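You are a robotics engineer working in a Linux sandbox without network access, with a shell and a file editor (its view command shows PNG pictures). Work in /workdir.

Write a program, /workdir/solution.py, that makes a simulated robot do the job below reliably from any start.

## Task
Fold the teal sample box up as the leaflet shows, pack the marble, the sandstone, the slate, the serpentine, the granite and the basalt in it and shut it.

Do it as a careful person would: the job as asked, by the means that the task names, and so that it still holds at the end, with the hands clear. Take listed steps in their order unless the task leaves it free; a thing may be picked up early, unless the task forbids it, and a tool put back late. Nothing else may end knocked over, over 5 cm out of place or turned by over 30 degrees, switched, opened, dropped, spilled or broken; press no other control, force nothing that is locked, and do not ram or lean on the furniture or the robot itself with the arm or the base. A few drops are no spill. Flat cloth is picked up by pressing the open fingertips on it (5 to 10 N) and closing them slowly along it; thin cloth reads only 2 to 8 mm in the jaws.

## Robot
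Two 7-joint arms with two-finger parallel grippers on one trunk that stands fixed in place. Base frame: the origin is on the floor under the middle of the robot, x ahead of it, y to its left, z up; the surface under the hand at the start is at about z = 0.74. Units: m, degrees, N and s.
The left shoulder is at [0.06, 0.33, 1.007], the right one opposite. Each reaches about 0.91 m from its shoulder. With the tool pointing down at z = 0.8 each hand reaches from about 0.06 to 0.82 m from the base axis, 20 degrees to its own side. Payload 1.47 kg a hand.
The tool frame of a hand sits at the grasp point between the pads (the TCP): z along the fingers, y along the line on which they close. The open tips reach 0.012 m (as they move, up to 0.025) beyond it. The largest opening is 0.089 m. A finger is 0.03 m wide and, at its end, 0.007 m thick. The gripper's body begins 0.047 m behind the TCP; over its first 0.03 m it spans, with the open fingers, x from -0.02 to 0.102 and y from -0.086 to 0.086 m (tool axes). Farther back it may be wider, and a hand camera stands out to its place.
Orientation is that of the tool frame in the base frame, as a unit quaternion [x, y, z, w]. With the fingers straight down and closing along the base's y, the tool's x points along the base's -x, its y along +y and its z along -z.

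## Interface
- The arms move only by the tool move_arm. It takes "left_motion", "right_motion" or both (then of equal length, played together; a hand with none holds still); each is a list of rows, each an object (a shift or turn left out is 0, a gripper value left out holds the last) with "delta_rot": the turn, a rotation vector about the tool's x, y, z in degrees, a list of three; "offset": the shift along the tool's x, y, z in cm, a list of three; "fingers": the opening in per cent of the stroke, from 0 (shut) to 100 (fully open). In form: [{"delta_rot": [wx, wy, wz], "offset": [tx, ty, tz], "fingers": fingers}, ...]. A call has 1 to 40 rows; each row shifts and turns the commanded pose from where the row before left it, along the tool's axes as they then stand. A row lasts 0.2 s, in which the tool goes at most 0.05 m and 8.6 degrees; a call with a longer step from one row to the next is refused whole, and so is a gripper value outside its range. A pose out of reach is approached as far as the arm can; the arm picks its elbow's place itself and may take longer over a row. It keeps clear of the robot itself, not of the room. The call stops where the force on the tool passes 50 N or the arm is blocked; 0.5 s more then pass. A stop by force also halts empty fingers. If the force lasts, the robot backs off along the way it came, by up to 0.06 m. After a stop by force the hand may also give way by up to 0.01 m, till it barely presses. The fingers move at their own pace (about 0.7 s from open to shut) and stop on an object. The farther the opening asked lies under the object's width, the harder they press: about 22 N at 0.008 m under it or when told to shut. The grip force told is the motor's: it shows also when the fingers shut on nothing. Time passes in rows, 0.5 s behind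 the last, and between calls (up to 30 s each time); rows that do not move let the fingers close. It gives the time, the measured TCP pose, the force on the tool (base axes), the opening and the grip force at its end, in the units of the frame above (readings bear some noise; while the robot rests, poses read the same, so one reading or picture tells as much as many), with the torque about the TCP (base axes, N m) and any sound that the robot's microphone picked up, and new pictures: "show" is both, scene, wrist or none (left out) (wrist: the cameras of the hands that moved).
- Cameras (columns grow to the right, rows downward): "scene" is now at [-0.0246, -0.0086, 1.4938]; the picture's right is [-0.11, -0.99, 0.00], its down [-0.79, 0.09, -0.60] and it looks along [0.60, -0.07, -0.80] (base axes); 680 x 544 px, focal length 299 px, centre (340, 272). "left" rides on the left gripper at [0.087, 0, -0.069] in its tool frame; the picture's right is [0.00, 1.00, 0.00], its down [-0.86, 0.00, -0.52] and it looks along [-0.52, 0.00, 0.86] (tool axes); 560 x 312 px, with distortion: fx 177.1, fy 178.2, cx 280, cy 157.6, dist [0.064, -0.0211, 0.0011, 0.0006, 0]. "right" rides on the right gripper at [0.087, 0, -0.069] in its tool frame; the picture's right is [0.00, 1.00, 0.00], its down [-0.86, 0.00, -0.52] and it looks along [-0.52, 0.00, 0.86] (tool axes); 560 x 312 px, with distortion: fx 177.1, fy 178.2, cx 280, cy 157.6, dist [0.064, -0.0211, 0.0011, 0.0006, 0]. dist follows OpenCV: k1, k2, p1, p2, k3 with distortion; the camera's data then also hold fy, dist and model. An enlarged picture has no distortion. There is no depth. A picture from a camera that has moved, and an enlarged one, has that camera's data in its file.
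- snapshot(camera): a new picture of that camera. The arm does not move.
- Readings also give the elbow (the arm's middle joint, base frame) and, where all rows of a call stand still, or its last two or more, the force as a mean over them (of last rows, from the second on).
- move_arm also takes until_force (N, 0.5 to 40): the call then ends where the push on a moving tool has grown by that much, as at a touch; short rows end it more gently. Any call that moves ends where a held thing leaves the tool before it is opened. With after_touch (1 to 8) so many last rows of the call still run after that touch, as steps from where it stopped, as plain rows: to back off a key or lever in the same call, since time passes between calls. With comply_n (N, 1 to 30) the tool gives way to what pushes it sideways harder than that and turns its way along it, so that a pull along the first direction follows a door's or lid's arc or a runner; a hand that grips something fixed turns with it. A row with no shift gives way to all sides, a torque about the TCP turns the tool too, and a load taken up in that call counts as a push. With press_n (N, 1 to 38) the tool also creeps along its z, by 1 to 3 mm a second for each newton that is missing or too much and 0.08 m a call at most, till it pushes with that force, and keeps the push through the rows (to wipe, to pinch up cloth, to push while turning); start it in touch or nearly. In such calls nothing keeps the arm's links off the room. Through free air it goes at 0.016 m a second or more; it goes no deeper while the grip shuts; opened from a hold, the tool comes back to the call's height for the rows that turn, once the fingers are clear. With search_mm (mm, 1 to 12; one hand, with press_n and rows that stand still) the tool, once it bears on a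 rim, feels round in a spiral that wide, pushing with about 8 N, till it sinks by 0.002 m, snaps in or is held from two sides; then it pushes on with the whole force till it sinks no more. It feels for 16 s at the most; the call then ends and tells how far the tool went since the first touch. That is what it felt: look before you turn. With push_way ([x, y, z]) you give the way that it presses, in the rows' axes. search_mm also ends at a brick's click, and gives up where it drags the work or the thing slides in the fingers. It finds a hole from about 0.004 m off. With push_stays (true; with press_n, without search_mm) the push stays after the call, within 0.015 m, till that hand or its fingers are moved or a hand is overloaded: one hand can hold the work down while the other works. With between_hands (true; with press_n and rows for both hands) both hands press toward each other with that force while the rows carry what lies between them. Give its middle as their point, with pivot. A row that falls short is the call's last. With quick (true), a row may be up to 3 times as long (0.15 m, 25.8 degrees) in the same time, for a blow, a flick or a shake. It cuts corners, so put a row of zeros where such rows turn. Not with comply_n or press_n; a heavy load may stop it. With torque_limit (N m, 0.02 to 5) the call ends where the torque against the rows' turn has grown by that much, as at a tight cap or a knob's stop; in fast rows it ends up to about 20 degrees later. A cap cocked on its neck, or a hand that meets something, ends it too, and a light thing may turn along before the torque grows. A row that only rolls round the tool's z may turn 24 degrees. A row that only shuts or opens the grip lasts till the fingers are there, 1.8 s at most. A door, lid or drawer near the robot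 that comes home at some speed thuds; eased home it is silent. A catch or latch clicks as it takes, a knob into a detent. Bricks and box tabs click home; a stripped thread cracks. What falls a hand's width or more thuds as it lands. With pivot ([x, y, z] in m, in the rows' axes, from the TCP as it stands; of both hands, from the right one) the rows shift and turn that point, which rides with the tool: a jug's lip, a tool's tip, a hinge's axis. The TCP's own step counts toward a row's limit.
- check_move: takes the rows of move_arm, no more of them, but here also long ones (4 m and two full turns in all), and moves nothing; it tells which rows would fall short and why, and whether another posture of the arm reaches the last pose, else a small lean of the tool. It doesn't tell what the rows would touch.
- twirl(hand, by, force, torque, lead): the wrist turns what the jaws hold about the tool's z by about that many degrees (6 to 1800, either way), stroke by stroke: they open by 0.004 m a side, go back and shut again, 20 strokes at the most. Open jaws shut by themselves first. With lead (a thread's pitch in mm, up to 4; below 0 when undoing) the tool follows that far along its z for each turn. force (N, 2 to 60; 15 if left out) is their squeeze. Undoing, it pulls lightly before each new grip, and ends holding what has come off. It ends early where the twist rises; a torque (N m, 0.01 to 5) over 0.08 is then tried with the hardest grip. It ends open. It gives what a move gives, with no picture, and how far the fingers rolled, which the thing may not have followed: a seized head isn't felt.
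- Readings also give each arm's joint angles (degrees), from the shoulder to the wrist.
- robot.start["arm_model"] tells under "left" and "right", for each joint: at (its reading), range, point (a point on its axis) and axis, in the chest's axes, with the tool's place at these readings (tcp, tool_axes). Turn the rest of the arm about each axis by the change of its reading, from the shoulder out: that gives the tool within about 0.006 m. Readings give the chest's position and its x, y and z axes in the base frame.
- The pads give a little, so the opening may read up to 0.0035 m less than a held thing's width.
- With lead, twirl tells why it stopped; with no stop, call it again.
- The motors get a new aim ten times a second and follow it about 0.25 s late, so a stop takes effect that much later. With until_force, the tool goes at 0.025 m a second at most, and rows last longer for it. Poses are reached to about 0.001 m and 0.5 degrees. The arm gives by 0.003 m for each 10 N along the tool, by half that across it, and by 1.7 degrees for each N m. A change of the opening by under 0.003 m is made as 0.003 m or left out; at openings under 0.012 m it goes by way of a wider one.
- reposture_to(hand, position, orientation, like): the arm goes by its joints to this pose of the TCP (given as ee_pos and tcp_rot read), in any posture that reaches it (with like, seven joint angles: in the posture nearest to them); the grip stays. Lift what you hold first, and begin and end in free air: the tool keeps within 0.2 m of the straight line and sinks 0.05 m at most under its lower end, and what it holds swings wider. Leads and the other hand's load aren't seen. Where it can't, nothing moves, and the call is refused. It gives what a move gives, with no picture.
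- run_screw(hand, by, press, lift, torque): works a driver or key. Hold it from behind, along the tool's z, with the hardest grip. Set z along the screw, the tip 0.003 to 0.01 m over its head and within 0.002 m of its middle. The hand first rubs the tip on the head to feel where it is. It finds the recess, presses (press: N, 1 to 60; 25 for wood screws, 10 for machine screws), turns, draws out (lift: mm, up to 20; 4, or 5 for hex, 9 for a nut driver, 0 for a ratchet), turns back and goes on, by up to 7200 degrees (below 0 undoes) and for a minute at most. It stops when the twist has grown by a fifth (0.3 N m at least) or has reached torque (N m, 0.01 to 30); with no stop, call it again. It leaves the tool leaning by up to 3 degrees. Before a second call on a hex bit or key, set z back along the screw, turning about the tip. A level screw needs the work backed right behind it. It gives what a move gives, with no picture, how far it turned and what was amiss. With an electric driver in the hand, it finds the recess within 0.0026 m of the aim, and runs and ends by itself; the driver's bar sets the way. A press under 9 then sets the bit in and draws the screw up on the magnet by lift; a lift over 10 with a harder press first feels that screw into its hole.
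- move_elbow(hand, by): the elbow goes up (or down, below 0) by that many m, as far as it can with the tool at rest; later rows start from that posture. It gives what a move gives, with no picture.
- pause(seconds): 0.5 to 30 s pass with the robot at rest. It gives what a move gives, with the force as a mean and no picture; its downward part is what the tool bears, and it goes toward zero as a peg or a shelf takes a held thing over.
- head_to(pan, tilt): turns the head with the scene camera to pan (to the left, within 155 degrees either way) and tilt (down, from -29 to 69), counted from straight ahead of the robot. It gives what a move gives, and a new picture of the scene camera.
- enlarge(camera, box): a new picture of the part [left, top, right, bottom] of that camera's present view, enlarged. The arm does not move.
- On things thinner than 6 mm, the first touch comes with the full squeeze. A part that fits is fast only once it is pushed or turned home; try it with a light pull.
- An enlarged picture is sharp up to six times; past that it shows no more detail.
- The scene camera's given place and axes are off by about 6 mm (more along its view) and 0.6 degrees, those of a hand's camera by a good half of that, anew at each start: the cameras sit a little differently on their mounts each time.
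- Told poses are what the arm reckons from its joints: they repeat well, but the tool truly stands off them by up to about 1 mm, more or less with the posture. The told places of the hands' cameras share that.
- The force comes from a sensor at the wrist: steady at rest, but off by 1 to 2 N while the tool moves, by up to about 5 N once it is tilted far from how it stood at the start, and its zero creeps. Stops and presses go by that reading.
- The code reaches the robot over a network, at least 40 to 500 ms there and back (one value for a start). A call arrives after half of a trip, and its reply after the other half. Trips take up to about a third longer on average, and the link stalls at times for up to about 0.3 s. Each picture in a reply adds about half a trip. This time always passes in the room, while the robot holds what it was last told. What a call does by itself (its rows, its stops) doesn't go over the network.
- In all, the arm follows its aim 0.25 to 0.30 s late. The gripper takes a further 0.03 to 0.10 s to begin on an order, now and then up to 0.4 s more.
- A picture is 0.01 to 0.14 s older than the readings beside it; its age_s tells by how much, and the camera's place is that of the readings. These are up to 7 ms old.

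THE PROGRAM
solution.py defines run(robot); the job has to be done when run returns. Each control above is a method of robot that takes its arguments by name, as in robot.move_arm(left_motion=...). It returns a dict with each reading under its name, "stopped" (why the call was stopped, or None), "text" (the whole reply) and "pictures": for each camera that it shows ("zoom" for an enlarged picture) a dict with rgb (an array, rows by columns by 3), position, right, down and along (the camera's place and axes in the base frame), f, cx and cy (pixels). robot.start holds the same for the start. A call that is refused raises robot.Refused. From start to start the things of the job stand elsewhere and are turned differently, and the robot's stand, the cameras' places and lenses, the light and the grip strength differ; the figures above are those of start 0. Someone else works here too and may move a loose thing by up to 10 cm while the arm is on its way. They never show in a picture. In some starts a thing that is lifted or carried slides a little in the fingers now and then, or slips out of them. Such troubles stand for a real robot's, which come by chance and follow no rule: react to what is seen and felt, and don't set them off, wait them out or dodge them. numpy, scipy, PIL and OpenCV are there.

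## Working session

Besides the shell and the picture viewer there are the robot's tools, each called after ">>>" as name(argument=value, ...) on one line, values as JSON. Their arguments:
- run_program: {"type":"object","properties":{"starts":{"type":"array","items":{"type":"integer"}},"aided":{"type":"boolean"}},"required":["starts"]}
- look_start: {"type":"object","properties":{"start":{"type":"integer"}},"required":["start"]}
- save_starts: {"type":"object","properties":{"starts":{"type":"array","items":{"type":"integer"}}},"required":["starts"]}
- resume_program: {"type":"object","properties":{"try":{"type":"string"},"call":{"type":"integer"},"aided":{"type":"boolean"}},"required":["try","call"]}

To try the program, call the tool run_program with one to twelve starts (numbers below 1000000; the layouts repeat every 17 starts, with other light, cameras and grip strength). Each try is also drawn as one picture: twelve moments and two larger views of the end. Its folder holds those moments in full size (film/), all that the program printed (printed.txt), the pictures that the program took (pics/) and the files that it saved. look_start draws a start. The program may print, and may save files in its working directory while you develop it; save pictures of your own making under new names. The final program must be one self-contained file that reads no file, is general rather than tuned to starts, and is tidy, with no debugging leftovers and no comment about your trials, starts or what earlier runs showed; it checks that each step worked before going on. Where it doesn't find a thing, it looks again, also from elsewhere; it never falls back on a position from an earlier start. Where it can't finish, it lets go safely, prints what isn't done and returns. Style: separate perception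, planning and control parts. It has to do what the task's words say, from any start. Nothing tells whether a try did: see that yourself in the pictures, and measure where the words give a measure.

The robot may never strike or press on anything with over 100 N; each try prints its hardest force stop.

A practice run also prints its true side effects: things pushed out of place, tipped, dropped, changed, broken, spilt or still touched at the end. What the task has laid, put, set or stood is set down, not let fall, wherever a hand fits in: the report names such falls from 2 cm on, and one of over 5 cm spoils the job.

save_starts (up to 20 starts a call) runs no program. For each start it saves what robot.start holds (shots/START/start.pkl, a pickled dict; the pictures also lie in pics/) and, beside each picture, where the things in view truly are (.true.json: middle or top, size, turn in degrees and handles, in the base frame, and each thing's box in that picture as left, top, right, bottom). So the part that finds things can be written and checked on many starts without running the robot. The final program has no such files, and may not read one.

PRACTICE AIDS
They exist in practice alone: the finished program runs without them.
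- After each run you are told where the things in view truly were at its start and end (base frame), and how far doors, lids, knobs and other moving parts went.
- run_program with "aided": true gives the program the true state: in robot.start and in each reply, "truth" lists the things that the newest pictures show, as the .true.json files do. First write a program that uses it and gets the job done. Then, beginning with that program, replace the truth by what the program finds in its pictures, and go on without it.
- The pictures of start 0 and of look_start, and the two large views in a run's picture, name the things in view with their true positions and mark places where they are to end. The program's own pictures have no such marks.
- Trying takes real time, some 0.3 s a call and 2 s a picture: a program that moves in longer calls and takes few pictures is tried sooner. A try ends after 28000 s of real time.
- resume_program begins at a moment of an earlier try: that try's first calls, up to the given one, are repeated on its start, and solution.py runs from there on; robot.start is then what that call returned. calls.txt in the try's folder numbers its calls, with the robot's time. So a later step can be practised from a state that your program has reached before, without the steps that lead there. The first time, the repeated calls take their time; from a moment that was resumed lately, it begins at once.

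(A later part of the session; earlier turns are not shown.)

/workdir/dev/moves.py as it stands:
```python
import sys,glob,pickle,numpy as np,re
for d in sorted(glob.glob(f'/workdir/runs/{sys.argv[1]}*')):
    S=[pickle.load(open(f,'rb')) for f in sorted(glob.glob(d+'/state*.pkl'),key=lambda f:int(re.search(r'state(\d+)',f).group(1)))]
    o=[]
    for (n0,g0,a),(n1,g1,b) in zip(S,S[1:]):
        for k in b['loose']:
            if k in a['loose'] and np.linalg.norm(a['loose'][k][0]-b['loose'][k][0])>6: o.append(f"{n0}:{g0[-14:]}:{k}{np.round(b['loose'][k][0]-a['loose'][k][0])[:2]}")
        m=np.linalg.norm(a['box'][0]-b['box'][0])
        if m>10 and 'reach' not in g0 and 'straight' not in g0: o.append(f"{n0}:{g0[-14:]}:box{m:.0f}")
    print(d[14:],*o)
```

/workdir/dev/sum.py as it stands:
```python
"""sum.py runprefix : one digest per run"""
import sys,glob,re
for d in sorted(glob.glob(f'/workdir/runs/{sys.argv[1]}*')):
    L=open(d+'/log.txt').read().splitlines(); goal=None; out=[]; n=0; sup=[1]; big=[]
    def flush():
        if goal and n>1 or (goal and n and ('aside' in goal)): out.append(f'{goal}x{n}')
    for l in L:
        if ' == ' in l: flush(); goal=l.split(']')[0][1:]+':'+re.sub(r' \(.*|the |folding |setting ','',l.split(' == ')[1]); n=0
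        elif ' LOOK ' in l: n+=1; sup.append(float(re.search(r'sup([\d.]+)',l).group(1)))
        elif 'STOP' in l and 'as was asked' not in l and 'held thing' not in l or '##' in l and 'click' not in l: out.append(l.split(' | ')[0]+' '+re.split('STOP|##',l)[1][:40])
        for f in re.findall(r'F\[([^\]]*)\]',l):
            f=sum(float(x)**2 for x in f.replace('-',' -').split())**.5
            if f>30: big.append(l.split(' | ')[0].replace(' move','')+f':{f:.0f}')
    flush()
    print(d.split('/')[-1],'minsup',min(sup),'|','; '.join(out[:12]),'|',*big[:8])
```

>>> run_program(starts=[1012,1013,1014,1015,1016,1017,1018,1019])

```text
start 1012: the program ran to its end; ended at 989 s after 459 calls; force stops 0; side effects: none; picture: runs/067_start1012/film.png
truly, at the start (base frame, m): teal sample box middle [0.499, 0.032, 0.741], turned -104.0 degrees; marble middle [0.37, 0.29, 0.75], turned -81.0 degrees; teal sample box inside top [0.501, 0.032, 0.743], turned -104.0 degrees; sandstone middle [0.476, -0.199, 0.75], turned 94.0 degrees; slate middle [0.595, -0.201, 0.75], turned 82.0 degrees; serpentine middle [0.593, 0.255, 0.75], turned -96.0 degrees; granite middle [0.565, 0.345, 0.75], turned -150.0 degrees; basalt middle [0.721, -0.237, 0.75], turned -150.0 degrees; teal sample box right side middle [0.466, -0.101, 0.741], turned to 0.0 degrees (shut 90.0, open 0.0); teal sample box right front ear middle [0.376, -0.078, 0.741], turned to -0.0 degrees (shut 90.0, open 0.0); teal sample box right back ear middle [0.555, -0.123, 0.741], turned to 0.0 degrees (shut 90.0, open 0.0); teal sample box front wall middle [0.41, 0.055, 0.741], turned to -0.0 degrees (shut 90.0, open 0.0); teal sample box left front ear middle [0.443, 0.188, 0.741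], turned to -0.0 degrees (shut 90.0, open 0.0); teal sample box back wall middle [0.589, 0.009, 0.741], turned to -0.0 degrees (shut 90.0, open 0.0); teal sample box wall top middle [0.382, 0.062, 0.741], turned to -0.0 degrees (shut 90.0, open 0.0); teal sample box right lid wing middle [0.645, -0.135, 0.741], turned to 0.0 degrees (shut 90.0, open 0.0)
truly, at the end (base frame, m): teal sample box middle [0.473, -0.033, 0.741], turned -90.0 degrees; marble middle [0.501, 0.028, 0.753], turned -90.0 degrees; teal sample box inside top [0.474, -0.033, 0.743], turned -90.0 degrees; sandstone middle [0.5, -0.093, 0.753], turned 90.0 degrees; slate middle [0.452, -0.094, 0.753], turned 90.0 degrees; serpentine middle [0.452, 0.028, 0.753], turned -90.0 degrees; granite middle [0.444, -0.034, 0.753], turned 90.0 degrees; teal sample box right lid wing middle [0.475, -0.14, 0.774], turned to 87.9 degrees (shut 90.0, open 0.0); teal sample box right side middle [0.473, -0.144, 0.767], turned to 89.6 degrees (shut 90.0, open 0.0); teal sample box right front ear middle [0.409, -0.115, 0.767], turned to 89.6 degrees (shut 90.0, open 0.0)
truly, parts that move: teal sample box right side turns from 90 (shut) to 0 (open) degrees: 0 at the start, 0 to 150.5 on the way, 89.6 at the end; teal sample box right front ear turns from 90 (shut) to 0 (open) degrees: -0 at the start, -43.3 to 161 on the way, 89.6 at the end; teal sample box right back ear turns from 90 (shut) to 0 (open) degrees: 0 at the start, -43.3 to 159.7 on the way, 90.1 at the end; teal sample box front wall turns from 90 (shut) to 0 (open) degrees: -0 at the start, -0 to 90.9 on the way, 89.4 at the end; teal sample box left front ear turns from 90 (shut) to 0 (open) degrees: -0 at the start, -31.7 to 161.4 on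 the way, 89.6 at the end; teal sample box back wall turns from 90 (shut) to 0 (open) degrees: -0 at the start, -1.1 to 90.5 on the way, 90.1 at the end; teal sample box wall top turns from 90 (shut) to 0 (open) degrees: -0 at the start, -0 to 98.1 on the way, 89 at the end; teal sample box right lid wing turns from 90 (shut) to 0 (open) degrees: 0 at the start, 0 to 108.5 on the way, 87.9 at the end
DONE [459] LOOK (472.4,-33.1,739.7,0.2) sup0.56 fw=89 wt=84 iw=93 bw=91 lid=90 tf=89 ls=90 lfe=91 lbe=92 lw=82 rs=90 rfe=92 rbe=92 rw=88

start 1013: the program ran to its end; ended at 964 s after 472 calls; force stops 0; side effects: none; picture: runs/067_start1013/film.png
truly, at the start (base frame, m): teal sample box middle [0.573, -0.006, 0.741], turned -93.0 degrees; marble middle [0.453, 0.228, 0.75], turned 84.0 degrees; teal sample box inside top [0.575, -0.006, 0.743], turned -93.0 degrees; sandstone middle [0.628, -0.248, 0.75], turned -113.0 degrees; slate middle [0.462, -0.376, 0.75], turned -156.0 degrees; serpentine middle [0.696, 0.191, 0.75], turned 54.0 degrees; granite middle [0.621, 0.291, 0.75], turned -174.0 degrees; basalt middle [0.503, -0.243, 0.75], turned 60.0 degrees; teal sample box left front ear middle [0.487, 0.135, 0.741], turned to -0.0 degrees (shut 90.0, open 0.0); teal sample box left side middle [0.579, 0.131, 0.741], turned to 0.0 degrees (shut 90.0, open 0.0); teal sample box right side middle [0.567, -0.143, 0.741], turned to 0.0 degrees (shut 90.0, open 0.0); teal sample box right back ear middle [0.659, -0.147, 0.741], turned to 0.0 degrees (shut 90.0, open 0.0); teal sample box right front ear middle [0.474, -0.138, 0.741], turned to -0.0 degrees (shut 90.0, open 0.0); teal sample box left back ear middle [0.671, 0.127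, 0.741], turned to 0.0 degrees (shut 90.0, open 0.0); teal sample box front wall middle [0.481, -0.001, 0.741], turned to -0.0 degrees (shut 90.0, open 0.0); teal sample box wall top middle [0.452, 0.0, 0.741], turned to -0.0 degrees (shut 90.0, open 0.0)
truly, at the end (base frame, m): teal sample box middle [0.463, -0.029, 0.741], turned -90.0 degrees; marble middle [0.491, 0.033, 0.753], turned 90.0 degrees; teal sample box inside top [0.465, -0.029, 0.743], turned -90.0 degrees; sandstone middle [0.491, -0.09, 0.753], turned -90.0 degrees; slate middle [0.443, -0.091, 0.753], turned -90.0 degrees; serpentine middle [0.441, 0.033, 0.753], turned 90.0 degrees; granite middle [0.437, -0.027, 0.753], turned 90.0 degrees; teal sample box right side middle [0.463, -0.141, 0.767], turned to 89.2 degrees (shut 90.0, open 0.0); teal sample box right lid wing middle [0.465, -0.137, 0.773], turned to 87.8 degrees (shut 90.0, open 0.0); teal sample box right front ear middle [0.4, -0.111, 0.767], turned to 89.6 degrees (shut 90.0, open 0.0)
truly, parts that move: teal sample box left front ear turns from 90 (shut) to 0 (open) degrees: -0 at the start, -27.9 to 160.8 on the way, 89.6 at the end; teal sample box left side turns from 90 (shut) to 0 (open) degrees: 0 at the start, 0 to 146.9 on the way, 89.6 at the end; teal sample box right side turns from 90 (shut) to 0 (open) degrees: 0 at the start, 0 to 148.3 on the way, 89.2 at the end; teal sample box right back ear turns from 90 (shut) to 0 (open) degrees: 0 at the start, -33.9 to 161.5 on the way, 90.9 at the end; teal sample box right front ear turns from 90 (shut) to 0 (open) degrees: -0 at the start, -34 to 161.9 on the way, 89.6 at the end; teal sample box left back ear turns from 90 (shut) to 0 (open) degrees: 0 at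 the start, -27.9 to 161.6 on the way, 90.9 at the end; teal sample box front wall turns from 90 (shut) to 0 (open) degrees: -0 at the start, -0 to 90.9 on the way, 89.4 at the end; teal sample box wall top turns from 90 (shut) to 0 (open) degrees: -0 at the start, -0 to 98.1 on the way, 87.7 at the end
DONE [472] LOOK (460.5,-29.5,739.3,-0.2) sup0.29 fw=89 wt=84 iw=93 bw=90 lid=90 tf=89 ls=92 lfe=91 lbe=92 lw=88 rs=89 rfe=91 rbe=93 rw=88

start 1014: the program ran to its end; ended at 987 s after 438 calls; force stops 0; side effects: none; picture: runs/067_start1014/film.png
truly, at the start (base frame, m): teal sample box middle [0.544, -0.064, 0.741], turned -119.0 degrees; marble middle [0.479, 0.24, 0.75], turned 34.0 degrees; teal sample box inside top [0.545, -0.065, 0.743], turned -119.0 degrees; sandstone middle [0.453, -0.313, 0.75], turned 160.0 degrees; slate middle [0.37, -0.245, 0.75], turned 158.0 degrees; serpentine middle [0.532, 0.163, 0.75], turned -85.0 degrees; granite middle [0.488, 0.344, 0.75], turned 25.0 degrees; basalt middle [0.579, -0.305, 0.75], turned 109.0 degrees; teal sample box left front ear middle [0.529, 0.101, 0.741], turned to -0.0 degrees (shut 90.0, open 0.0); teal sample box inner wall middle [0.413, 0.008, 0.741], turned to -0.0 degrees (shut 90.0, open 0.0); teal sample box wall top middle [0.438, -0.006, 0.741], turned to -0.0 degrees (shut 90.0, open 0.0); teal sample box front wall middle [0.463, -0.02, 0.741], turned to -0.0 degrees (shut 90.0, open 0.0); teal sample box left side middle [0.61, 0.056, 0.741], turned to 0.0 degrees (shut 90.0, open 0.0); teal sample box right front ear middle [0.397, -0.14, 0.741], turned to -0.0 degrees (shut 90.0, open 0.0); teal sample box right side middle [0.478, -0.184, 0.741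], turned to 0.0 degrees (shut 90.0, open 0.0); teal sample box right back ear middle [0.558, -0.228, 0.741], turned to 0.0 degrees (shut 90.0, open 0.0)
truly, at the end (base frame, m): teal sample box middle [0.462, -0.059, 0.741], turned -91.0 degrees; marble middle [0.491, 0.001, 0.753], turned 89.0 degrees; teal sample box inside top [0.464, -0.059, 0.743], turned -91.0 degrees; sandstone middle [0.489, -0.119, 0.753], turned 89.0 degrees; slate middle [0.441, -0.119, 0.753], turned -91.0 degrees; serpentine middle [0.442, 0.004, 0.753], turned -91.0 degrees; granite middle [0.438, -0.058, 0.753], turned 88.0 degrees; basalt middle [0.493, -0.059, 0.753], turned -91.0 degrees; teal sample box right lid wing middle [0.462, -0.167, 0.774], turned to 87.9 degrees (shut 90.0, open 0.0); teal sample box right side middle [0.46, -0.171, 0.767], turned to 89.8 degrees (shut 90.0, open 0.0); teal sample box right back ear middle [0.524, -0.143, 0.767], turned to 90.1 degrees (shut 90.0, open 0.0)
truly, parts that move: teal sample box left front ear turns from 90 (shut) to 0 (open) degrees: -0 at the start, -27.7 to 160.5 on the way, 89.6 at the end; teal sample box inner wall turns from 90 (shut) to 0 (open) degrees: -0 at the start, -0 to 108.9 on the way, 92.1 at the end; teal sample box wall top turns from 90 (shut) to 0 (open) degrees: -0 at the start, -0 to 97 on the way, 87.1 at the end; teal sample box front wall turns from 90 (shut) to 0 (open) degrees: -0 at the start, -0 to 91 on the way, 89.4 at the end; teal sample box left side turns from 90 (shut) to 0 (open) degrees: 0 at the start, 0 to 146.2 on the way, 89.8 at the end; teal sample box right front ear turns from 90 (shut) to 0 (open) degrees: -0 at the start, -40.2 to 159.8 on the way, 89.6 at the end;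 teal sample box right side turns from 90 (shut) to 0 (open) degrees: 0 at the start, 0 to 149.7 on the way, 89.8 at the end; teal sample box right back ear turns from 90 (shut) to 0 (open) degrees: 0 at the start, -40.1 to 159.5 on the way, 90.1 at the end
DONE [438] LOOK (462.7,-59.8,740.0,-0.9) sup0.62 fw=89 wt=84 iw=93 bw=90 lid=91 tf=89 ls=91 lfe=92 lbe=92 lw=85 rs=90 rfe=91 rbe=92 rw=88

start 1015: the program ran to its end; ended at 955 s after 457 calls; force stops 0; side effects: none; picture: runs/067_start1015/film.png
truly, at the start (base frame, m): teal sample box middle [0.587, 0.067, 0.741], turned -115.0 degrees; marble middle [0.441, 0.396, 0.75], turned -144.0 degrees; teal sample box inside top [0.589, 0.066, 0.743], turned -115.0 degrees; sandstone middle [0.627, -0.17, 0.75], turned 90.0 degrees; slate middle [0.746, -0.181, 0.75], turned 57.0 degrees; serpentine middle [0.668, 0.345, 0.75], turned 31.0 degrees; granite middle [0.557, 0.351, 0.75], turned 158.0 degrees; basalt middle [0.516, -0.247, 0.75], turned 128.0 degrees; teal sample box left front ear middle [0.562, 0.23, 0.741], turned to -0.0 degrees (shut 90.0, open 0.0); teal sample box inner wall middle [0.452, 0.131, 0.741], turned to -0.0 degrees (shut 90.0, open 0.0); teal sample box wall top middle [0.478, 0.118, 0.741], turned to -0.0 degrees (shut 90.0, open 0.0); teal sample box left side middle [0.646, 0.191, 0.741], turned to 0.0 degrees (shut 90.0, open 0.0); teal sample box front wall middle [0.504, 0.106, 0.741], turned to -0.0 degrees (shut 90.0, open 0.0); teal sample box right front ear middle [0.445, -0.018, 0.741], turned to -0.0 degrees (shut 90.0, open 0.0); teal sample box right side middle [0.529, -0.057, 0.741], turned to 0.0 degrees (shut 90.0, open 0.0);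 teal sample box right back ear middle [0.612, -0.096, 0.741], turned to 0.0 degrees (shut 90.0, open 0.0)
truly, at the end (base frame, m): teal sample box middle [0.475, -0.029, 0.741], turned -90.0 degrees; marble middle [0.502, 0.032, 0.753], turned -90.0 degrees; teal sample box inside top [0.477, -0.029, 0.743], turned -90.0 degrees; sandstone middle [0.502, -0.088, 0.753], turned 91.0 degrees; slate middle [0.454, -0.089, 0.753], turned 91.0 degrees; serpentine middle [0.454, 0.031, 0.753], turned 90.0 degrees; granite middle [0.45, -0.029, 0.753], turned -90.0 degrees; teal sample box right side middle [0.476, -0.14, 0.767], turned to 90.1 degrees (shut 90.0, open 0.0); teal sample box right lid wing middle [0.479, -0.136, 0.774], turned to 88.0 degrees (shut 90.0, open 0.0)
truly, parts that move: teal sample box left front ear turns from 90 (shut) to 0 (open) degrees: -0 at the start, -27.9 to 158.9 on the way, 89.6 at the end; teal sample box inner wall turns from 90 (shut) to 0 (open) degrees: -0 at the start, -0 to 108.6 on the way, 90.7 at the end; teal sample box wall top turns from 90 (shut) to 0 (open) degrees: -0 at the start, -0 to 98 on the way, 88.5 at the end; teal sample box left side turns from 90 (shut) to 0 (open) degrees: 0 at the start, 0 to 146.7 on the way, 90.4 at the end; teal sample box front wall turns from 90 (shut) to 0 (open) degrees: -0 at the start, -0 to 90.9 on the way, 89.4 at the end; teal sample box right front ear turns from 90 (shut) to 0 (open) degrees: -0 at the start, -42.4 to 159.2 on the way, 89.6 at the end; teal sample box right side turns from 90 (shut) to 0 (open) degrees: 0 at the start, 0 to 150.3 on the way, 90.1 at the end; teal sample box right back ear turns from 90 (shut) to 0 (open) degrees: 0 at the start,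 -42.4 to 162.2 on the way, 89.5 at the end
DONE [457] LOOK (477.2,-29.2,740.0,0.5) sup0.65 fw=89 wt=84 iw=93 bw=89 lid=91 tf=89 ls=92 lfe=91 lbe=92 lw=85 rs=91 rfe=90 rbe=93 rw=88

start 1016: the program ran to its end; ended at 1070 s after 458 calls; force stops 0; side effects: none; picture: runs/067_start1016/film.png
truly, at the start (base frame, m): teal sample box middle [0.515, 0.058, 0.741], turned -84.0 degrees; marble middle [0.424, 0.327, 0.75], turned -15.0 degrees; teal sample box inside top [0.517, 0.058, 0.743], turned -84.0 degrees; sandstone middle [0.824, -0.178, 0.75], turned 90.0 degrees; slate middle [0.532, -0.204, 0.75], turned 9.0 degrees; serpentine middle [0.628, 0.412, 0.75], turned 5.0 degrees; granite middle [0.547, 0.361, 0.75], turned 32.0 degrees; basalt middle [0.639, -0.15, 0.75], turned -177.0 degrees; teal sample box left front ear middle [0.41, 0.185, 0.741], turned to -0.0 degrees (shut 90.0, open 0.0); teal sample box left side middle [0.502, 0.194, 0.741], turned to 0.0 degrees (shut 90.0, open 0.0); teal sample box wall top middle [0.394, 0.046, 0.741], turned to -0.0 degrees (shut 90.0, open 0.0); teal sample box front wall middle [0.423, 0.049, 0.741], turned to -0.0 degrees (shut 90.0, open 0.0); teal sample box inner wall middle [0.366, 0.043, 0.741], turned to -0.0 degrees (shut 90.0, open 0.0); teal sample box left back ear middle [0.593, 0.203, 0.741], turned to 0.0 degrees (shut 90.0, open 0.0)
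truly, at the end (base frame, m): teal sample box middle [0.47, -0.03, 0.741], turned -90.0 degrees; marble middle [0.497, 0.031, 0.753], turned -90.0 degrees; teal sample box inside top [0.472, -0.03, 0.743], turned -90.0 degrees; sandstone middle [0.496, -0.091, 0.753], turned 90.0 degrees; slate middle [0.448, -0.091, 0.753], turned -90.0 degrees; serpentine middle [0.447, 0.031, 0.753], turned -90.0 degrees; granite middle [0.441, -0.029, 0.753], turned -90.0 degrees; teal sample box right side middle [0.47, -0.142, 0.767], turned to 89.8 degrees (shut 90.0, open 0.0); teal sample box right lid wing middle [0.473, -0.138, 0.774], turned to 87.9 degrees (shut 90.0, open 0.0); teal sample box right front ear middle [0.406, -0.112, 0.767], turned to 89.6 degrees (shut 90.0, open 0.0)
truly, parts that move: teal sample box left front ear turns from 90 (shut) to 0 (open) degrees: -0 at the start, -35.7 to 162 on the way, 89.6 at the end; teal sample box left side turns from 90 (shut) to 0 (open) degrees: 0 at the start, 0 to 148.7 on the way, 90.2 at the end; teal sample box wall top turns from 90 (shut) to 0 (open) degrees: -0 at the start, -0 to 98.6 on the way, 88.8 at the end; teal sample box front wall turns from 90 (shut) to 0 (open) degrees: -0 at the start, -0 to 90.7 on the way, 89.4 at the end; teal sample box inner wall turns from 90 (shut) to 0 (open) degrees: -0 at the start, -0 to 109.1 on the way, 90.3 at the end; teal sample box left back ear turns from 90 (shut) to 0 (open) degrees: 0 at the start, -35.6 to 159.5 on the way, 89.5 at the end; teal sample box back wall turns from 90 (shut) to 0 (open) degrees: -0 at the start, -1.1 to 90.6 on the way, 88.1 at the end; teal sample box left lid wing turns from 90 (shut) to 0 (open) degrees: 0 at the start,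 0 to 107.9 on the way, 88 at the end
DONE [458] LOOK (471.3,-31.1,739.8,0.2) sup0.83 fw=88 wt=84 iw=93 bw=89 lid=91 tf=89 ls=91 lfe=92 lbe=92 lw=85 rs=91 rfe=91 rbe=93 rw=88

start 1017: the program ran to its end; ended at 990 s after 466 calls; force stops 0; side effects: none; picture: runs/067_start1017/film.png
truly, at the start (base frame, m): teal sample box middle [0.48, -0.045, 0.741], turned -81.0 degrees; marble middle [0.491, 0.333, 0.75], turned 82.0 degrees; teal sample box inside top [0.482, -0.045, 0.743], turned -81.0 degrees; sandstone middle [0.416, -0.307, 0.75], turned 111.0 degrees; slate middle [0.633, -0.259, 0.75], turned -29.0 degrees; serpentine middle [0.558, 0.216, 0.75], turned -15.0 degrees; granite middle [0.412, 0.203, 0.75], turned -13.0 degrees; basalt middle [0.333, -0.255, 0.75], turned 124.0 degrees; teal sample box left side middle [0.459, 0.091, 0.741], turned to 0.0 degrees (shut 90.0, open 0.0); teal sample box right front ear middle [0.41, -0.195, 0.741], turned to -0.0 degrees (shut 90.0, open 0.0); teal sample box right side middle [0.502, -0.18, 0.741], turned to 0.0 degrees (shut 90.0, open 0.0); teal sample box left front ear middle [0.367, 0.076, 0.741], turned to -0.0 degrees (shut 90.0, open 0.0); teal sample box left back ear middle [0.549, 0.105, 0.741], turned to 0.0 degrees (shut 90.0, open 0.0); teal sample box right back ear middle [0.592, -0.166, 0.741], turned to 0.0 degrees (shut 90.0, open 0.0); teal sample box front wall middle [0.389, -0.059, 0.741], turned to -0.0 degrees (shut 90.0, open 0.0); teal sample box wall top middle [0.361, -0.064, 0.741], turned to -0.0 degrees (shut 90.0, open 0.0)
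truly, at the end (base frame, m): teal sample box middle [0.471, -0.029, 0.741], turned -91.0 degrees; marble middle [0.501, 0.032, 0.753], turned 89.0 degrees; teal sample box inside top [0.473, -0.029, 0.743], turned -91.0 degrees; sandstone middle [0.498, -0.09, 0.753], turned 90.0 degrees; slate middle [0.451, -0.09, 0.753], turned -90.0 degrees; serpentine middle [0.45, 0.032, 0.753], turned -90.0 degrees; granite middle [0.445, -0.031, 0.753], turned -90.0 degrees; basalt middle [0.503, -0.031, 0.753], turned 90.0 degrees; teal sample box right side middle [0.47, -0.141, 0.767], turned to 89.6 degrees (shut 90.0, open 0.0); teal sample box right lid wing middle [0.472, -0.137, 0.774], turned to 87.9 degrees (shut 90.0, open 0.0); teal sample box right front ear middle [0.407, -0.111, 0.767], turned to 89.6 degrees (shut 90.0, open 0.0)
truly, parts that move: teal sample box left side turns from 90 (shut) to 0 (open) degrees: 0 at the start, 0 to 149.8 on the way, 89.4 at the end; teal sample box right front ear turns from 90 (shut) to 0 (open) degrees: -0 at the start, -37 to 161.8 on the way, 89.6 at the end; teal sample box right side turns from 90 (shut) to 0 (open) degrees: 0 at the start, 0 to 149 on the way, 89.6 at the end; teal sample box left front ear turns from 90 (shut) to 0 (open) degrees: -0 at the start, -40.4 to 161.2 on the way, 89.6 at the end; teal sample box left back ear turns from 90 (shut) to 0 (open) degrees: 0 at the start, -40.3 to 161.7 on the way, 91.1 at the end; teal sample box right back ear turns from 90 (shut) to 0 (open) degrees: 0 at the start, -37 to 160.9 on the way, 90.6 at the end; teal sample box front wall turns from 90 (shut) to 0 (open) degrees: -0 at the start, -0 to 90.9 on the way, 89.4 at the end; teal sample box wall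 top turns from 90 (shut) to 0 (open) degrees: -0 at the start, -0 to 97.7 on the way, 87 at the end
DONE [466] LOOK (472.1,-29.0,739.6,-0.3) sup0.79 fw=89 wt=84 iw=93 bw=90 lid=90 tf=89 ls=91 lfe=91 lbe=93 lw=88 rs=91 rfe=91 rbe=92 rw=88

start 1018: the program ran to its end; ended at 942 s after 456 calls; force stops 1, the hardest at 50 N; side effects: none; picture: runs/067_start1018/film.png
truly, at the start (base frame, m): teal sample box middle [0.576, -0.007, 0.741], turned -116.0 degrees; marble middle [0.542, 0.341, 0.75], turned 28.0 degrees; teal sample box inside top [0.578, -0.008, 0.743], turned -116.0 degrees; sandstone middle [0.652, -0.303, 0.75], turned -174.0 degrees; slate middle [0.427, -0.223, 0.75], turned 45.0 degrees; serpentine middle [0.543, 0.263, 0.75], turned 18.0 degrees; granite middle [0.422, 0.408, 0.75], turned 118.0 degrees; basalt middle [0.542, -0.236, 0.75], turned 44.0 degrees; teal sample box inner wall middle [0.442, 0.059, 0.741], turned to -0.0 degrees (shut 90.0, open 0.0); teal sample box right front ear middle [0.433, -0.09, 0.741], turned to -0.0 degrees (shut 90.0, open 0.0); teal sample box left front ear middle [0.553, 0.157, 0.741], turned to -0.0 degrees (shut 90.0, open 0.0); teal sample box right side middle [0.516, -0.13, 0.741], turned to 0.0 degrees (shut 90.0, open 0.0); teal sample box wall top middle [0.468, 0.046, 0.741], turned to -0.0 degrees (shut 90.0, open 0.0); teal sample box front wall middle [0.494, 0.034, 0.741], turned to -0.0 degrees (shut 90.0, open 0.0); teal sample box right back ear middle [0.599, -0.17, 0.741], turned to 0.0 degrees (shut 90.0, open 0.0); teal sample box left side middle [0.637, 0.116, 0.741], turned to 0.0 degrees (shut 90.0, open 0.0)
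truly, at the end (base frame, m): teal sample box middle [0.47, -0.031, 0.741], turned -90.0 degrees; marble middle [0.498, 0.029, 0.753], turned 90.0 degrees; teal sample box inside top [0.471, -0.031, 0.743], turned -90.0 degrees; sandstone middle [0.497, -0.092, 0.753], turned -90.0 degrees; slate middle [0.448, -0.092, 0.753], turned 90.0 degrees; serpentine middle [0.45, 0.031, 0.753], turned 90.0 degrees; granite middle [0.447, -0.031, 0.753], turned -90.0 degrees; teal sample box right lid wing middle [0.471, -0.139, 0.774], turned to 88.0 degrees (shut 90.0, open 0.0); teal sample box right side middle [0.469, -0.143, 0.767], turned to 90.0 degrees (shut 90.0, open 0.0)
truly, parts that move: teal sample box inner wall turns from 90 (shut) to 0 (open) degrees: -0 at the start, -0 to 108.9 on the way, 98.3 at the end; teal sample box right front ear turns from 90 (shut) to 0 (open) degrees: -0 at the start, -34 to 161.3 on the way, 89.6 at the end; teal sample box left front ear turns from 90 (shut) to 0 (open) degrees: -0 at the start, -27.4 to 160.8 on the way, 89.6 at the end; teal sample box right side turns from 90 (shut) to 0 (open) degrees: 0 at the start, 0 to 148.3 on the way, 90 at the end; teal sample box wall top turns from 90 (shut) to 0 (open) degrees: -0 at the start, -0 to 96.8 on the way, 80.8 at the end; teal sample box front wall turns from 90 (shut) to 0 (open) degrees: -0 at the start, -0 to 91.1 on the way, 89.5 at the end; teal sample box right back ear turns from 90 (shut) to 0 (open) degrees: 0 at the start, -33.9 to 161.5 on the way, 91.3 at the end; teal sample box left side turns from 90 (shut) to 0 (open) degrees: 0 at the start, 0 to 146.1 on the way, 90 at the end
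While locking the front wall: stopped in row 14 (left hand): the force on the tool passed its limit at 50 N (the readings are from after the stop); the commanded pose is now the measured one
DONE [456] LOOK (468.4,-33.3,739.8,-0.1) sup0.23 fw=92 wt=84 iw=93 bw=90 lid=91 tf=89 ls=92 lfe=92 lbe=93 lw=88 rs=91 rfe=92 rbe=93 rw=88

start 1019: the program ran to its end; ended at 1104 s after 438 calls; force stops 0; side effects: none; picture: runs/067_start1019/film.png
truly, at the start (base frame, m): teal sample box middle [0.442, -0.01, 0.741], turned -90.0 degrees; marble middle [0.394, 0.269, 0.75], turned 0.0 degrees; teal sample box inside top [0.444, -0.01, 0.743], turned -90.0 degrees; sandstone middle [0.713, -0.221, 0.75], turned -168.0 degrees; slate middle [0.626, -0.343, 0.75], turned -116.0 degrees; serpentine middle [0.66, 0.198, 0.75], turned -76.0 degrees; granite middle [0.51, 0.231, 0.75], turned -142.0 degrees; basalt middle [0.519, -0.364, 0.75], turned -151.0 degrees; teal sample box left side middle [0.441, 0.127, 0.741], turned to 0.0 degrees (shut 90.0, open 0.0); teal sample box left back ear middle [0.533, 0.127, 0.741], turned to 0.0 degrees (shut 90.0, open 0.0); teal sample box left front ear middle [0.349, 0.126, 0.741], turned to -0.0 degrees (shut 90.0, open 0.0); teal sample box left lid wing middle [0.624, 0.117, 0.741], turned to 0.0 degrees (shut 90.0, open 0.0); teal sample box back wall middle [0.534, -0.01, 0.741], turned to -0.0 degrees (shut 90.0, open 0.0); teal sample box lid middle [0.621, -0.009, 0.741], turned to -0.0 degrees (shut 90.0, open 0.0); teal sample box front wall middle [0.35, -0.011, 0.741], turned to -0.0 degrees (shut 90.0, open 0.0); leaflet middle [0.818, 0.329, 0.873], turned -85.0 degrees
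truly, at the end (base frame, m): teal sample box middle [0.463, -0.03, 0.741], turned -91.0 degrees; marble middle [0.491, 0.031, 0.753], turned -90.0 degrees; teal sample box inside top [0.465, -0.03, 0.743], turned -91.0 degrees; sandstone middle [0.488, -0.092, 0.753], turned -90.0 degrees; slate middle [0.441, -0.091, 0.753], turned -91.0 degrees; serpentine middle [0.443, 0.031, 0.753], turned -91.0 degrees; granite middle [0.434, -0.028, 0.753], turned 89.0 degrees; teal sample box right side middle [0.462, -0.141, 0.767], turned to 89.6 degrees (shut 90.0, open 0.0); teal sample box right lid wing middle [0.465, -0.137, 0.773], turned to 87.9 degrees (shut 90.0, open 0.0); teal sample box right front ear middle [0.398, -0.111, 0.767], turned to 89.6 degrees (shut 90.0, open 0.0)
truly, parts that move: teal sample box left side turns from 90 (shut) to 0 (open) degrees: 0 at the start, 0 to 148.8 on the way, 90.2 at the end; teal sample box left back ear turns from 90 (shut) to 0 (open) degrees: 0 at the start, -36.2 to 160.7 on the way, 91.4 at the end; teal sample box left front ear turns from 90 (shut) to 0 (open) degrees: -0 at the start, -36.3 to 161.3 on the way, 89.6 at the end; teal sample box left lid wing turns from 90 (shut) to 0 (open) degrees: 0 at the start, 0 to 107.7 on the way, 88 at the end; teal sample box back wall turns from 90 (shut) to 0 (open) degrees: -0 at the start, -1.1 to 90.5 on the way, 88.8 at the end; teal sample box lid turns from 90 (shut) to 0 (open) degrees: -0 at the start, -0.3 to 91.2 on the way, 91.2 at the end; teal sample box front wall turns from 90 (shut) to 0 (open) degrees: -0 at the start, -0 to 90.7 on the way, 89.4 at the end; teal sample box right front ear turns from 90 (shut) to 0 (open) degrees: -0 at the start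, -41.9 to 161.2 on the way, 89.6 at the end
DONE [438] LOOK (463.8,-32.2,740.0,-0.7) sup0.65 fw=90 wt=84 iw=93 bw=90 lid=91 tf=89 ls=91 lfe=92 lbe=94 lw=82 rs=89 rfe=92 rbe=94 rw=88
```

```bash
cd /workdir; python3 dev/sum.py 067; python3 dev/moves.py 067; grep -n "== locking" runs/067_start1018/log.txt; awk '/== locking/,/== bringing/' runs/067_start1018/log.txt | grep -v "park" | cut -c1-200; echo;  awk '/== locking/,/== bringing/' runs/067_start1015/log.txt | grep -v "park" | cut -c1-200; for d in runs/064* runs/067*; do echo $d $(grep "heard" $d/log.txt | sed 's/|.*##//' ); done
```

```text
067_start1012 minsup 0.79 | 223:slate asidex1 |
067_start1013 minsup 0.78 | 223:serpentine asidex1; 417:lowering wings into boxx2 |
067_start1014 minsup 0.82 |  |
067_start1015 minsup 0.81 | 223:slate asidex1 |
067_start1016 minsup 0.88 | 223:sandstone asidex1 |
067_start1017 minsup 0.79 | 397:lowering wings into boxx3 |
067_start1018 minsup 0.74 | [154] move seat_tabs  stopped in row 14 (left hand): the forc; 139:locking front wallx2 |
067_start1019 minsup 0.83 |  |
067_start1012 223:he slate aside:slate[  1. -81.]
067_start1013 223:rpentine aside:serpentine[  1. 202.]
067_start1014
067_start1015 223:he slate aside:slate[-38. -99.]
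067_start1016 223:andstone aside:sandstone[-119.  -80.]
067_start1017
067_start1018
067_start1019
99:[139] == locking the front wall (182s)
[139] == locking the front wall (182s)
[140] move approach | l11 [-192.3   15.2   73.9] F[ 0.7 -0.1  0.1] g0.0 | r11 [  37.8 -116.6   70.7] F[-0.1  0.3  0. ] g44.0
[142] move grip_sides | r11 [  38.  -116.    19.2] F[ 0.2 -0.  -0.1] g44.0
[143] move grip_sides | r4 [  38.  -110.9   19.5] F[ 0.2 -0.1  2.3] g2.7
[144] move roll_front_wall | l10 [-192.2   15.3   24.1] F[ 0.6 -0.1  0.1] g0.0
[145] move roll_front_wall | l18 [-85.2  15.1  88. ] F[-1.2 -0.3  0.6] g0.0
[146] move roll_front_wall | l40 [-22.9  15.4  56.7] F[-4.8  0.2 12.9] g0.0
[147] move roll_front_wall | l10 [-33.4  15.4  30.9] F[2.3 0.1 4.3] g0.0
[148] move roll_front_wall | l8 [-21.7  15.4  14.1] F[ 1.6 -0.6  3.5] g0.0
[149] move bear | l8 [-20.5  15.7   5.7] F[-7.9  0.6 21.9] g0.0
[150] move let_go | r3 [  38.8 -111.6   18.2] F[-0.1  0.2 -0.1] g18.0
[151] move rise | r2 [  38.1 -111.6   83.5] F[ 0.   0.1 -0.1] g18.0
[152] move seat_tabs | r12 [-50.8 -78.2  80. ] F[ 0.4  0.2 -0.1] g52.0
[153] move seat_tabs | r15 [-50.  -77.4   6.5] F[ 0.1  0.  -0.1] g52.0
[154] move seat_tabs | r21 [-59.7 -77.    5.2] F[-0.9 -0.5 -0.1] g9.5 STOP stopped in row 14 (left hand): the force on the tool passed its limit at 50 N (the readings are from after the
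[155] move back_out | r40 [  30.2 -110.    85.3] F[ 0.1  0.3 -0.1] g52.5
[156] move back_out | r3 [  39.4 -112.8   17.9] F[0.2 0.1 0.1] g18.5
[163] LOOK (587.9,-7.7,739.8,-25.6) sup0.92 fw=92 wt=84 iw=93 ls=89 lfe=92 lbe=-12 rs=88 rfe=92 rbe=-15
[165] STONES marb[542.7 340.8] sand[ 651.7 -303.5] slat[ 427.6 -223.5] serp[543.5 262.9] gran[423.3 408.8] basa[ 541.9 -236.9]
[166] move approach | l11 [-192.4   14.6   73.9] F[ 0.5 -0.2  0.1] g0.0 | r11 [  38.2 -115.9   70.4] F[ 0.2  0.1 -0.3] g44.0
[168] move grip_sides | r11 [  38.2 -116.3   18.9] F[-0.1 -0.   0.1] g44.0
[169] move grip_sides | r4 [  38.6 -111.3   19.4] F[-0.4 -0.1  0.4] g2.7
[170] move roll_front_wall | l8 [-192.2   14.9   34.6] F[0.8 0.2 0.1] g0.0
[171] move roll_front_wall | l19 [-85.8  14.8  87.8] F[0.8 0.  0. ] g0.0
[172] move roll_front_wall | l40 [-25.8  14.6  47. ] F[ 0.9 -0.   0. ] g0.0 ## heard: click, click
[173] move roll_front_wall | l10 [-37.6  15.2  26.3] F[ 0.8 -0.1  0.1] g0.0
[174] move roll_front_wall | l8 [-23.4  15.   10.7] F[ 0.8 -0.1  0.2] g0.0
[175] move bear | l8 [-22.   14.9   5.5] F[-7.9  0.8 21.1] g0.0
[176] move let_go | r3 [  38.5 -111.5   17.7] F[ 0.2  0.1 -0.2] g18.0
[177] move rise | r2 [  38.  -112.    84.5] F[-0.1 -0.3 -0.4] g18.0
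[178] move rise | l3 [-23.1  15.1  87.7] F[ 0.5 -0.2 -0.2] g0.0
[185] LOOK (588.9,-8.3,739.8,-25.8) sup0.92 fw=92 wt=84 iw=93 ls=89 lfe=92 lbe=-12 rs=89 rfe=92 rbe=-15
[187] STONES marb[542.7 340.8] sand[ 651.7 -303.5] slat[ 427.6 -223.5] serp[543.2 263.2] gran[423.3 408.8] basa[ 541.9 -236.9]
[187] == bringing the back of the box within reach (263s)

[139] == locking the front wall (200s)
[140] move approach | l12 [-192.6   15.4   74.2] F[ 0.4  0.8 -0.6] g0.0 | r12 [  38.4 -115.6   71.3] F[-0.3  0.5 -0.5] g44.1
[142] move grip_sides | r11 [  37.8 -116.    18.9] F[-0.3  0.5 -0.6] g44.1
[143] move grip_sides | r4 [  38.  -111.2   18.8] F[-0.5  0.1  0.7] g2.7
[144] move roll_front_wall | l11 [-192.4   15.9   19.7] F[-0.1  0.4 -0.5] g0.0
[145] move roll_front_wall | l18 [-86.   15.9  88.1] F[-1.9  0.7  0.8] g0.0
[146] move roll_front_wall | l40 [-23.5  15.8  55.8] F[-3.4  0.5  9.9] g0.0
[147] move roll_front_wall | l10 [-33.1  15.4  32.9] F[ 2.4 -0.   6.3] g0.0
[148] move roll_front_wall | l8 [-20.7  16.1  15.4] F[1.6 0.8 3.3] g0.0
[149] move bear | l8 [-19.8  15.8   5.8] F[-7.6 -0.  22. ] g0.0
[150] move let_go | r3 [  37.3 -111.4   17.9] F[-0.2  0.4 -0.4] g17.9
[151] move rise | r2 [  38.7 -111.    83.5] F[-0.3  0.3 -0.5] g17.9
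[152] move seat_tabs | r12 [-51.8 -78.1  81. ] F[-0.1  0.4 -0.8] g52.1
[153] move seat_tabs | r15 [-49.7 -78.1   6.1] F[-0.3  0.5 -0.3] g52.1
[154] move seat_tabs | r21 [-60.8 -79.    4.7] F[-1.4 -2.2 -0.5] g9.1
[155] move seat_tabs | r22 [-60.5 -78.5   5. ] F[-0.5 -2.6 -0.6] g9.1
[156] move seat_tabs | r7 [-63.3 -77.7   6.8] F[-0.5  0.6 -0.7] g19.8
[157] move seat_tabs | r7 [-60.5 -77.6  57.4] F[-0.2  0.4 -0.5] g0.0
[158] move bear | r6 [-59.4 -77.2  54. ] F[-1.1 -2.7  8.2] g0.0 ## heard: click, click
[159] move bear | r14 [-58.9 -77.2  53.2] F[-3.6 -8.9 23. ] g0.0
[160] move rise | r1 [-59.9 -78.2  70.1] F[-0.3  0.5 -0.7] g0.0
[161] move rise | l3 [-22.1  17.   83.2] F[ 0.4  0.8 -0.9] g0.0
[168] LOOK (594.9,72.4,740.0,-23.7) sup0.94 fw=91 wt=84 iw=93 ls=89 lfe=91 lbe=-13 rs=89 rfe=90 rbe=-19
[170] STONES marb[441.  396.1] sand[ 626.8 -171.3] slat[ 745.7 -181.3] serp[668.9 344.4] gran[558.  351.5] basa[ 516.9 -248.3]
[170] == bringing the back of the box within reach (255s)
runs/064_start1003 [175] move bear heard: click, click
runs/064_start1004 [188] move bear heard: click, click
runs/064_start1005 [200] move bear heard: click, click
runs/064_start1006 [150] move bear heard: click, click
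runs/064_start1007 [176] move bear heard: click, click
runs/064_start1008 [200] move bear heard: click, click
runs/064_start1009 [175] move bear heard: click, click
runs/064_start1010 [176] move bear heard: click, click
runs/064_start1011 [175] move bear heard: click, click
runs/067_start1012 [158] move bear heard: click, click
runs/067_start1013 [158] move bear heard: click, click
runs/067_start1014 [158] move bear heard: click, click
runs/067_start1015 [158] move bear heard: click, click
runs/067_start1016 [158] move bear heard: click, click
runs/067_start1017 [158] move bear heard: click, click
runs/067_start1018 [172] move roll_front_wall heard: click, click
runs/067_start1019 [158] move bear heard: click, click
```

```bash
cd /workdir; ls; wc -l src/*.py; ls runs | tail -30
```

```text
build.py
dev
pics
runs
shots
solution.py
src
src_058
src_063
start0
v
  165 src/a_geometry.py
  218 src/b_see.py
  370 src/c_see2.py
  529 src/d_plan.py
  170 src/e_control.py
  454 src/f_job.py
 1906 total
058_start29
058_start30
058_start32
058_start33
059_start24
059_start29
059_start33
060_start24
061_start28
062_start28
063_start28
064_start1003
064_start1004
064_start1005
064_start1006
064_start1007
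064_start1008
064_start1009
064_start1010
064_start1011
065_start1007
066_start1007
067_start1012
067_start1013
067_start1014
067_start1015
067_start1016
067_start1017
067_start1018
067_start1019
```

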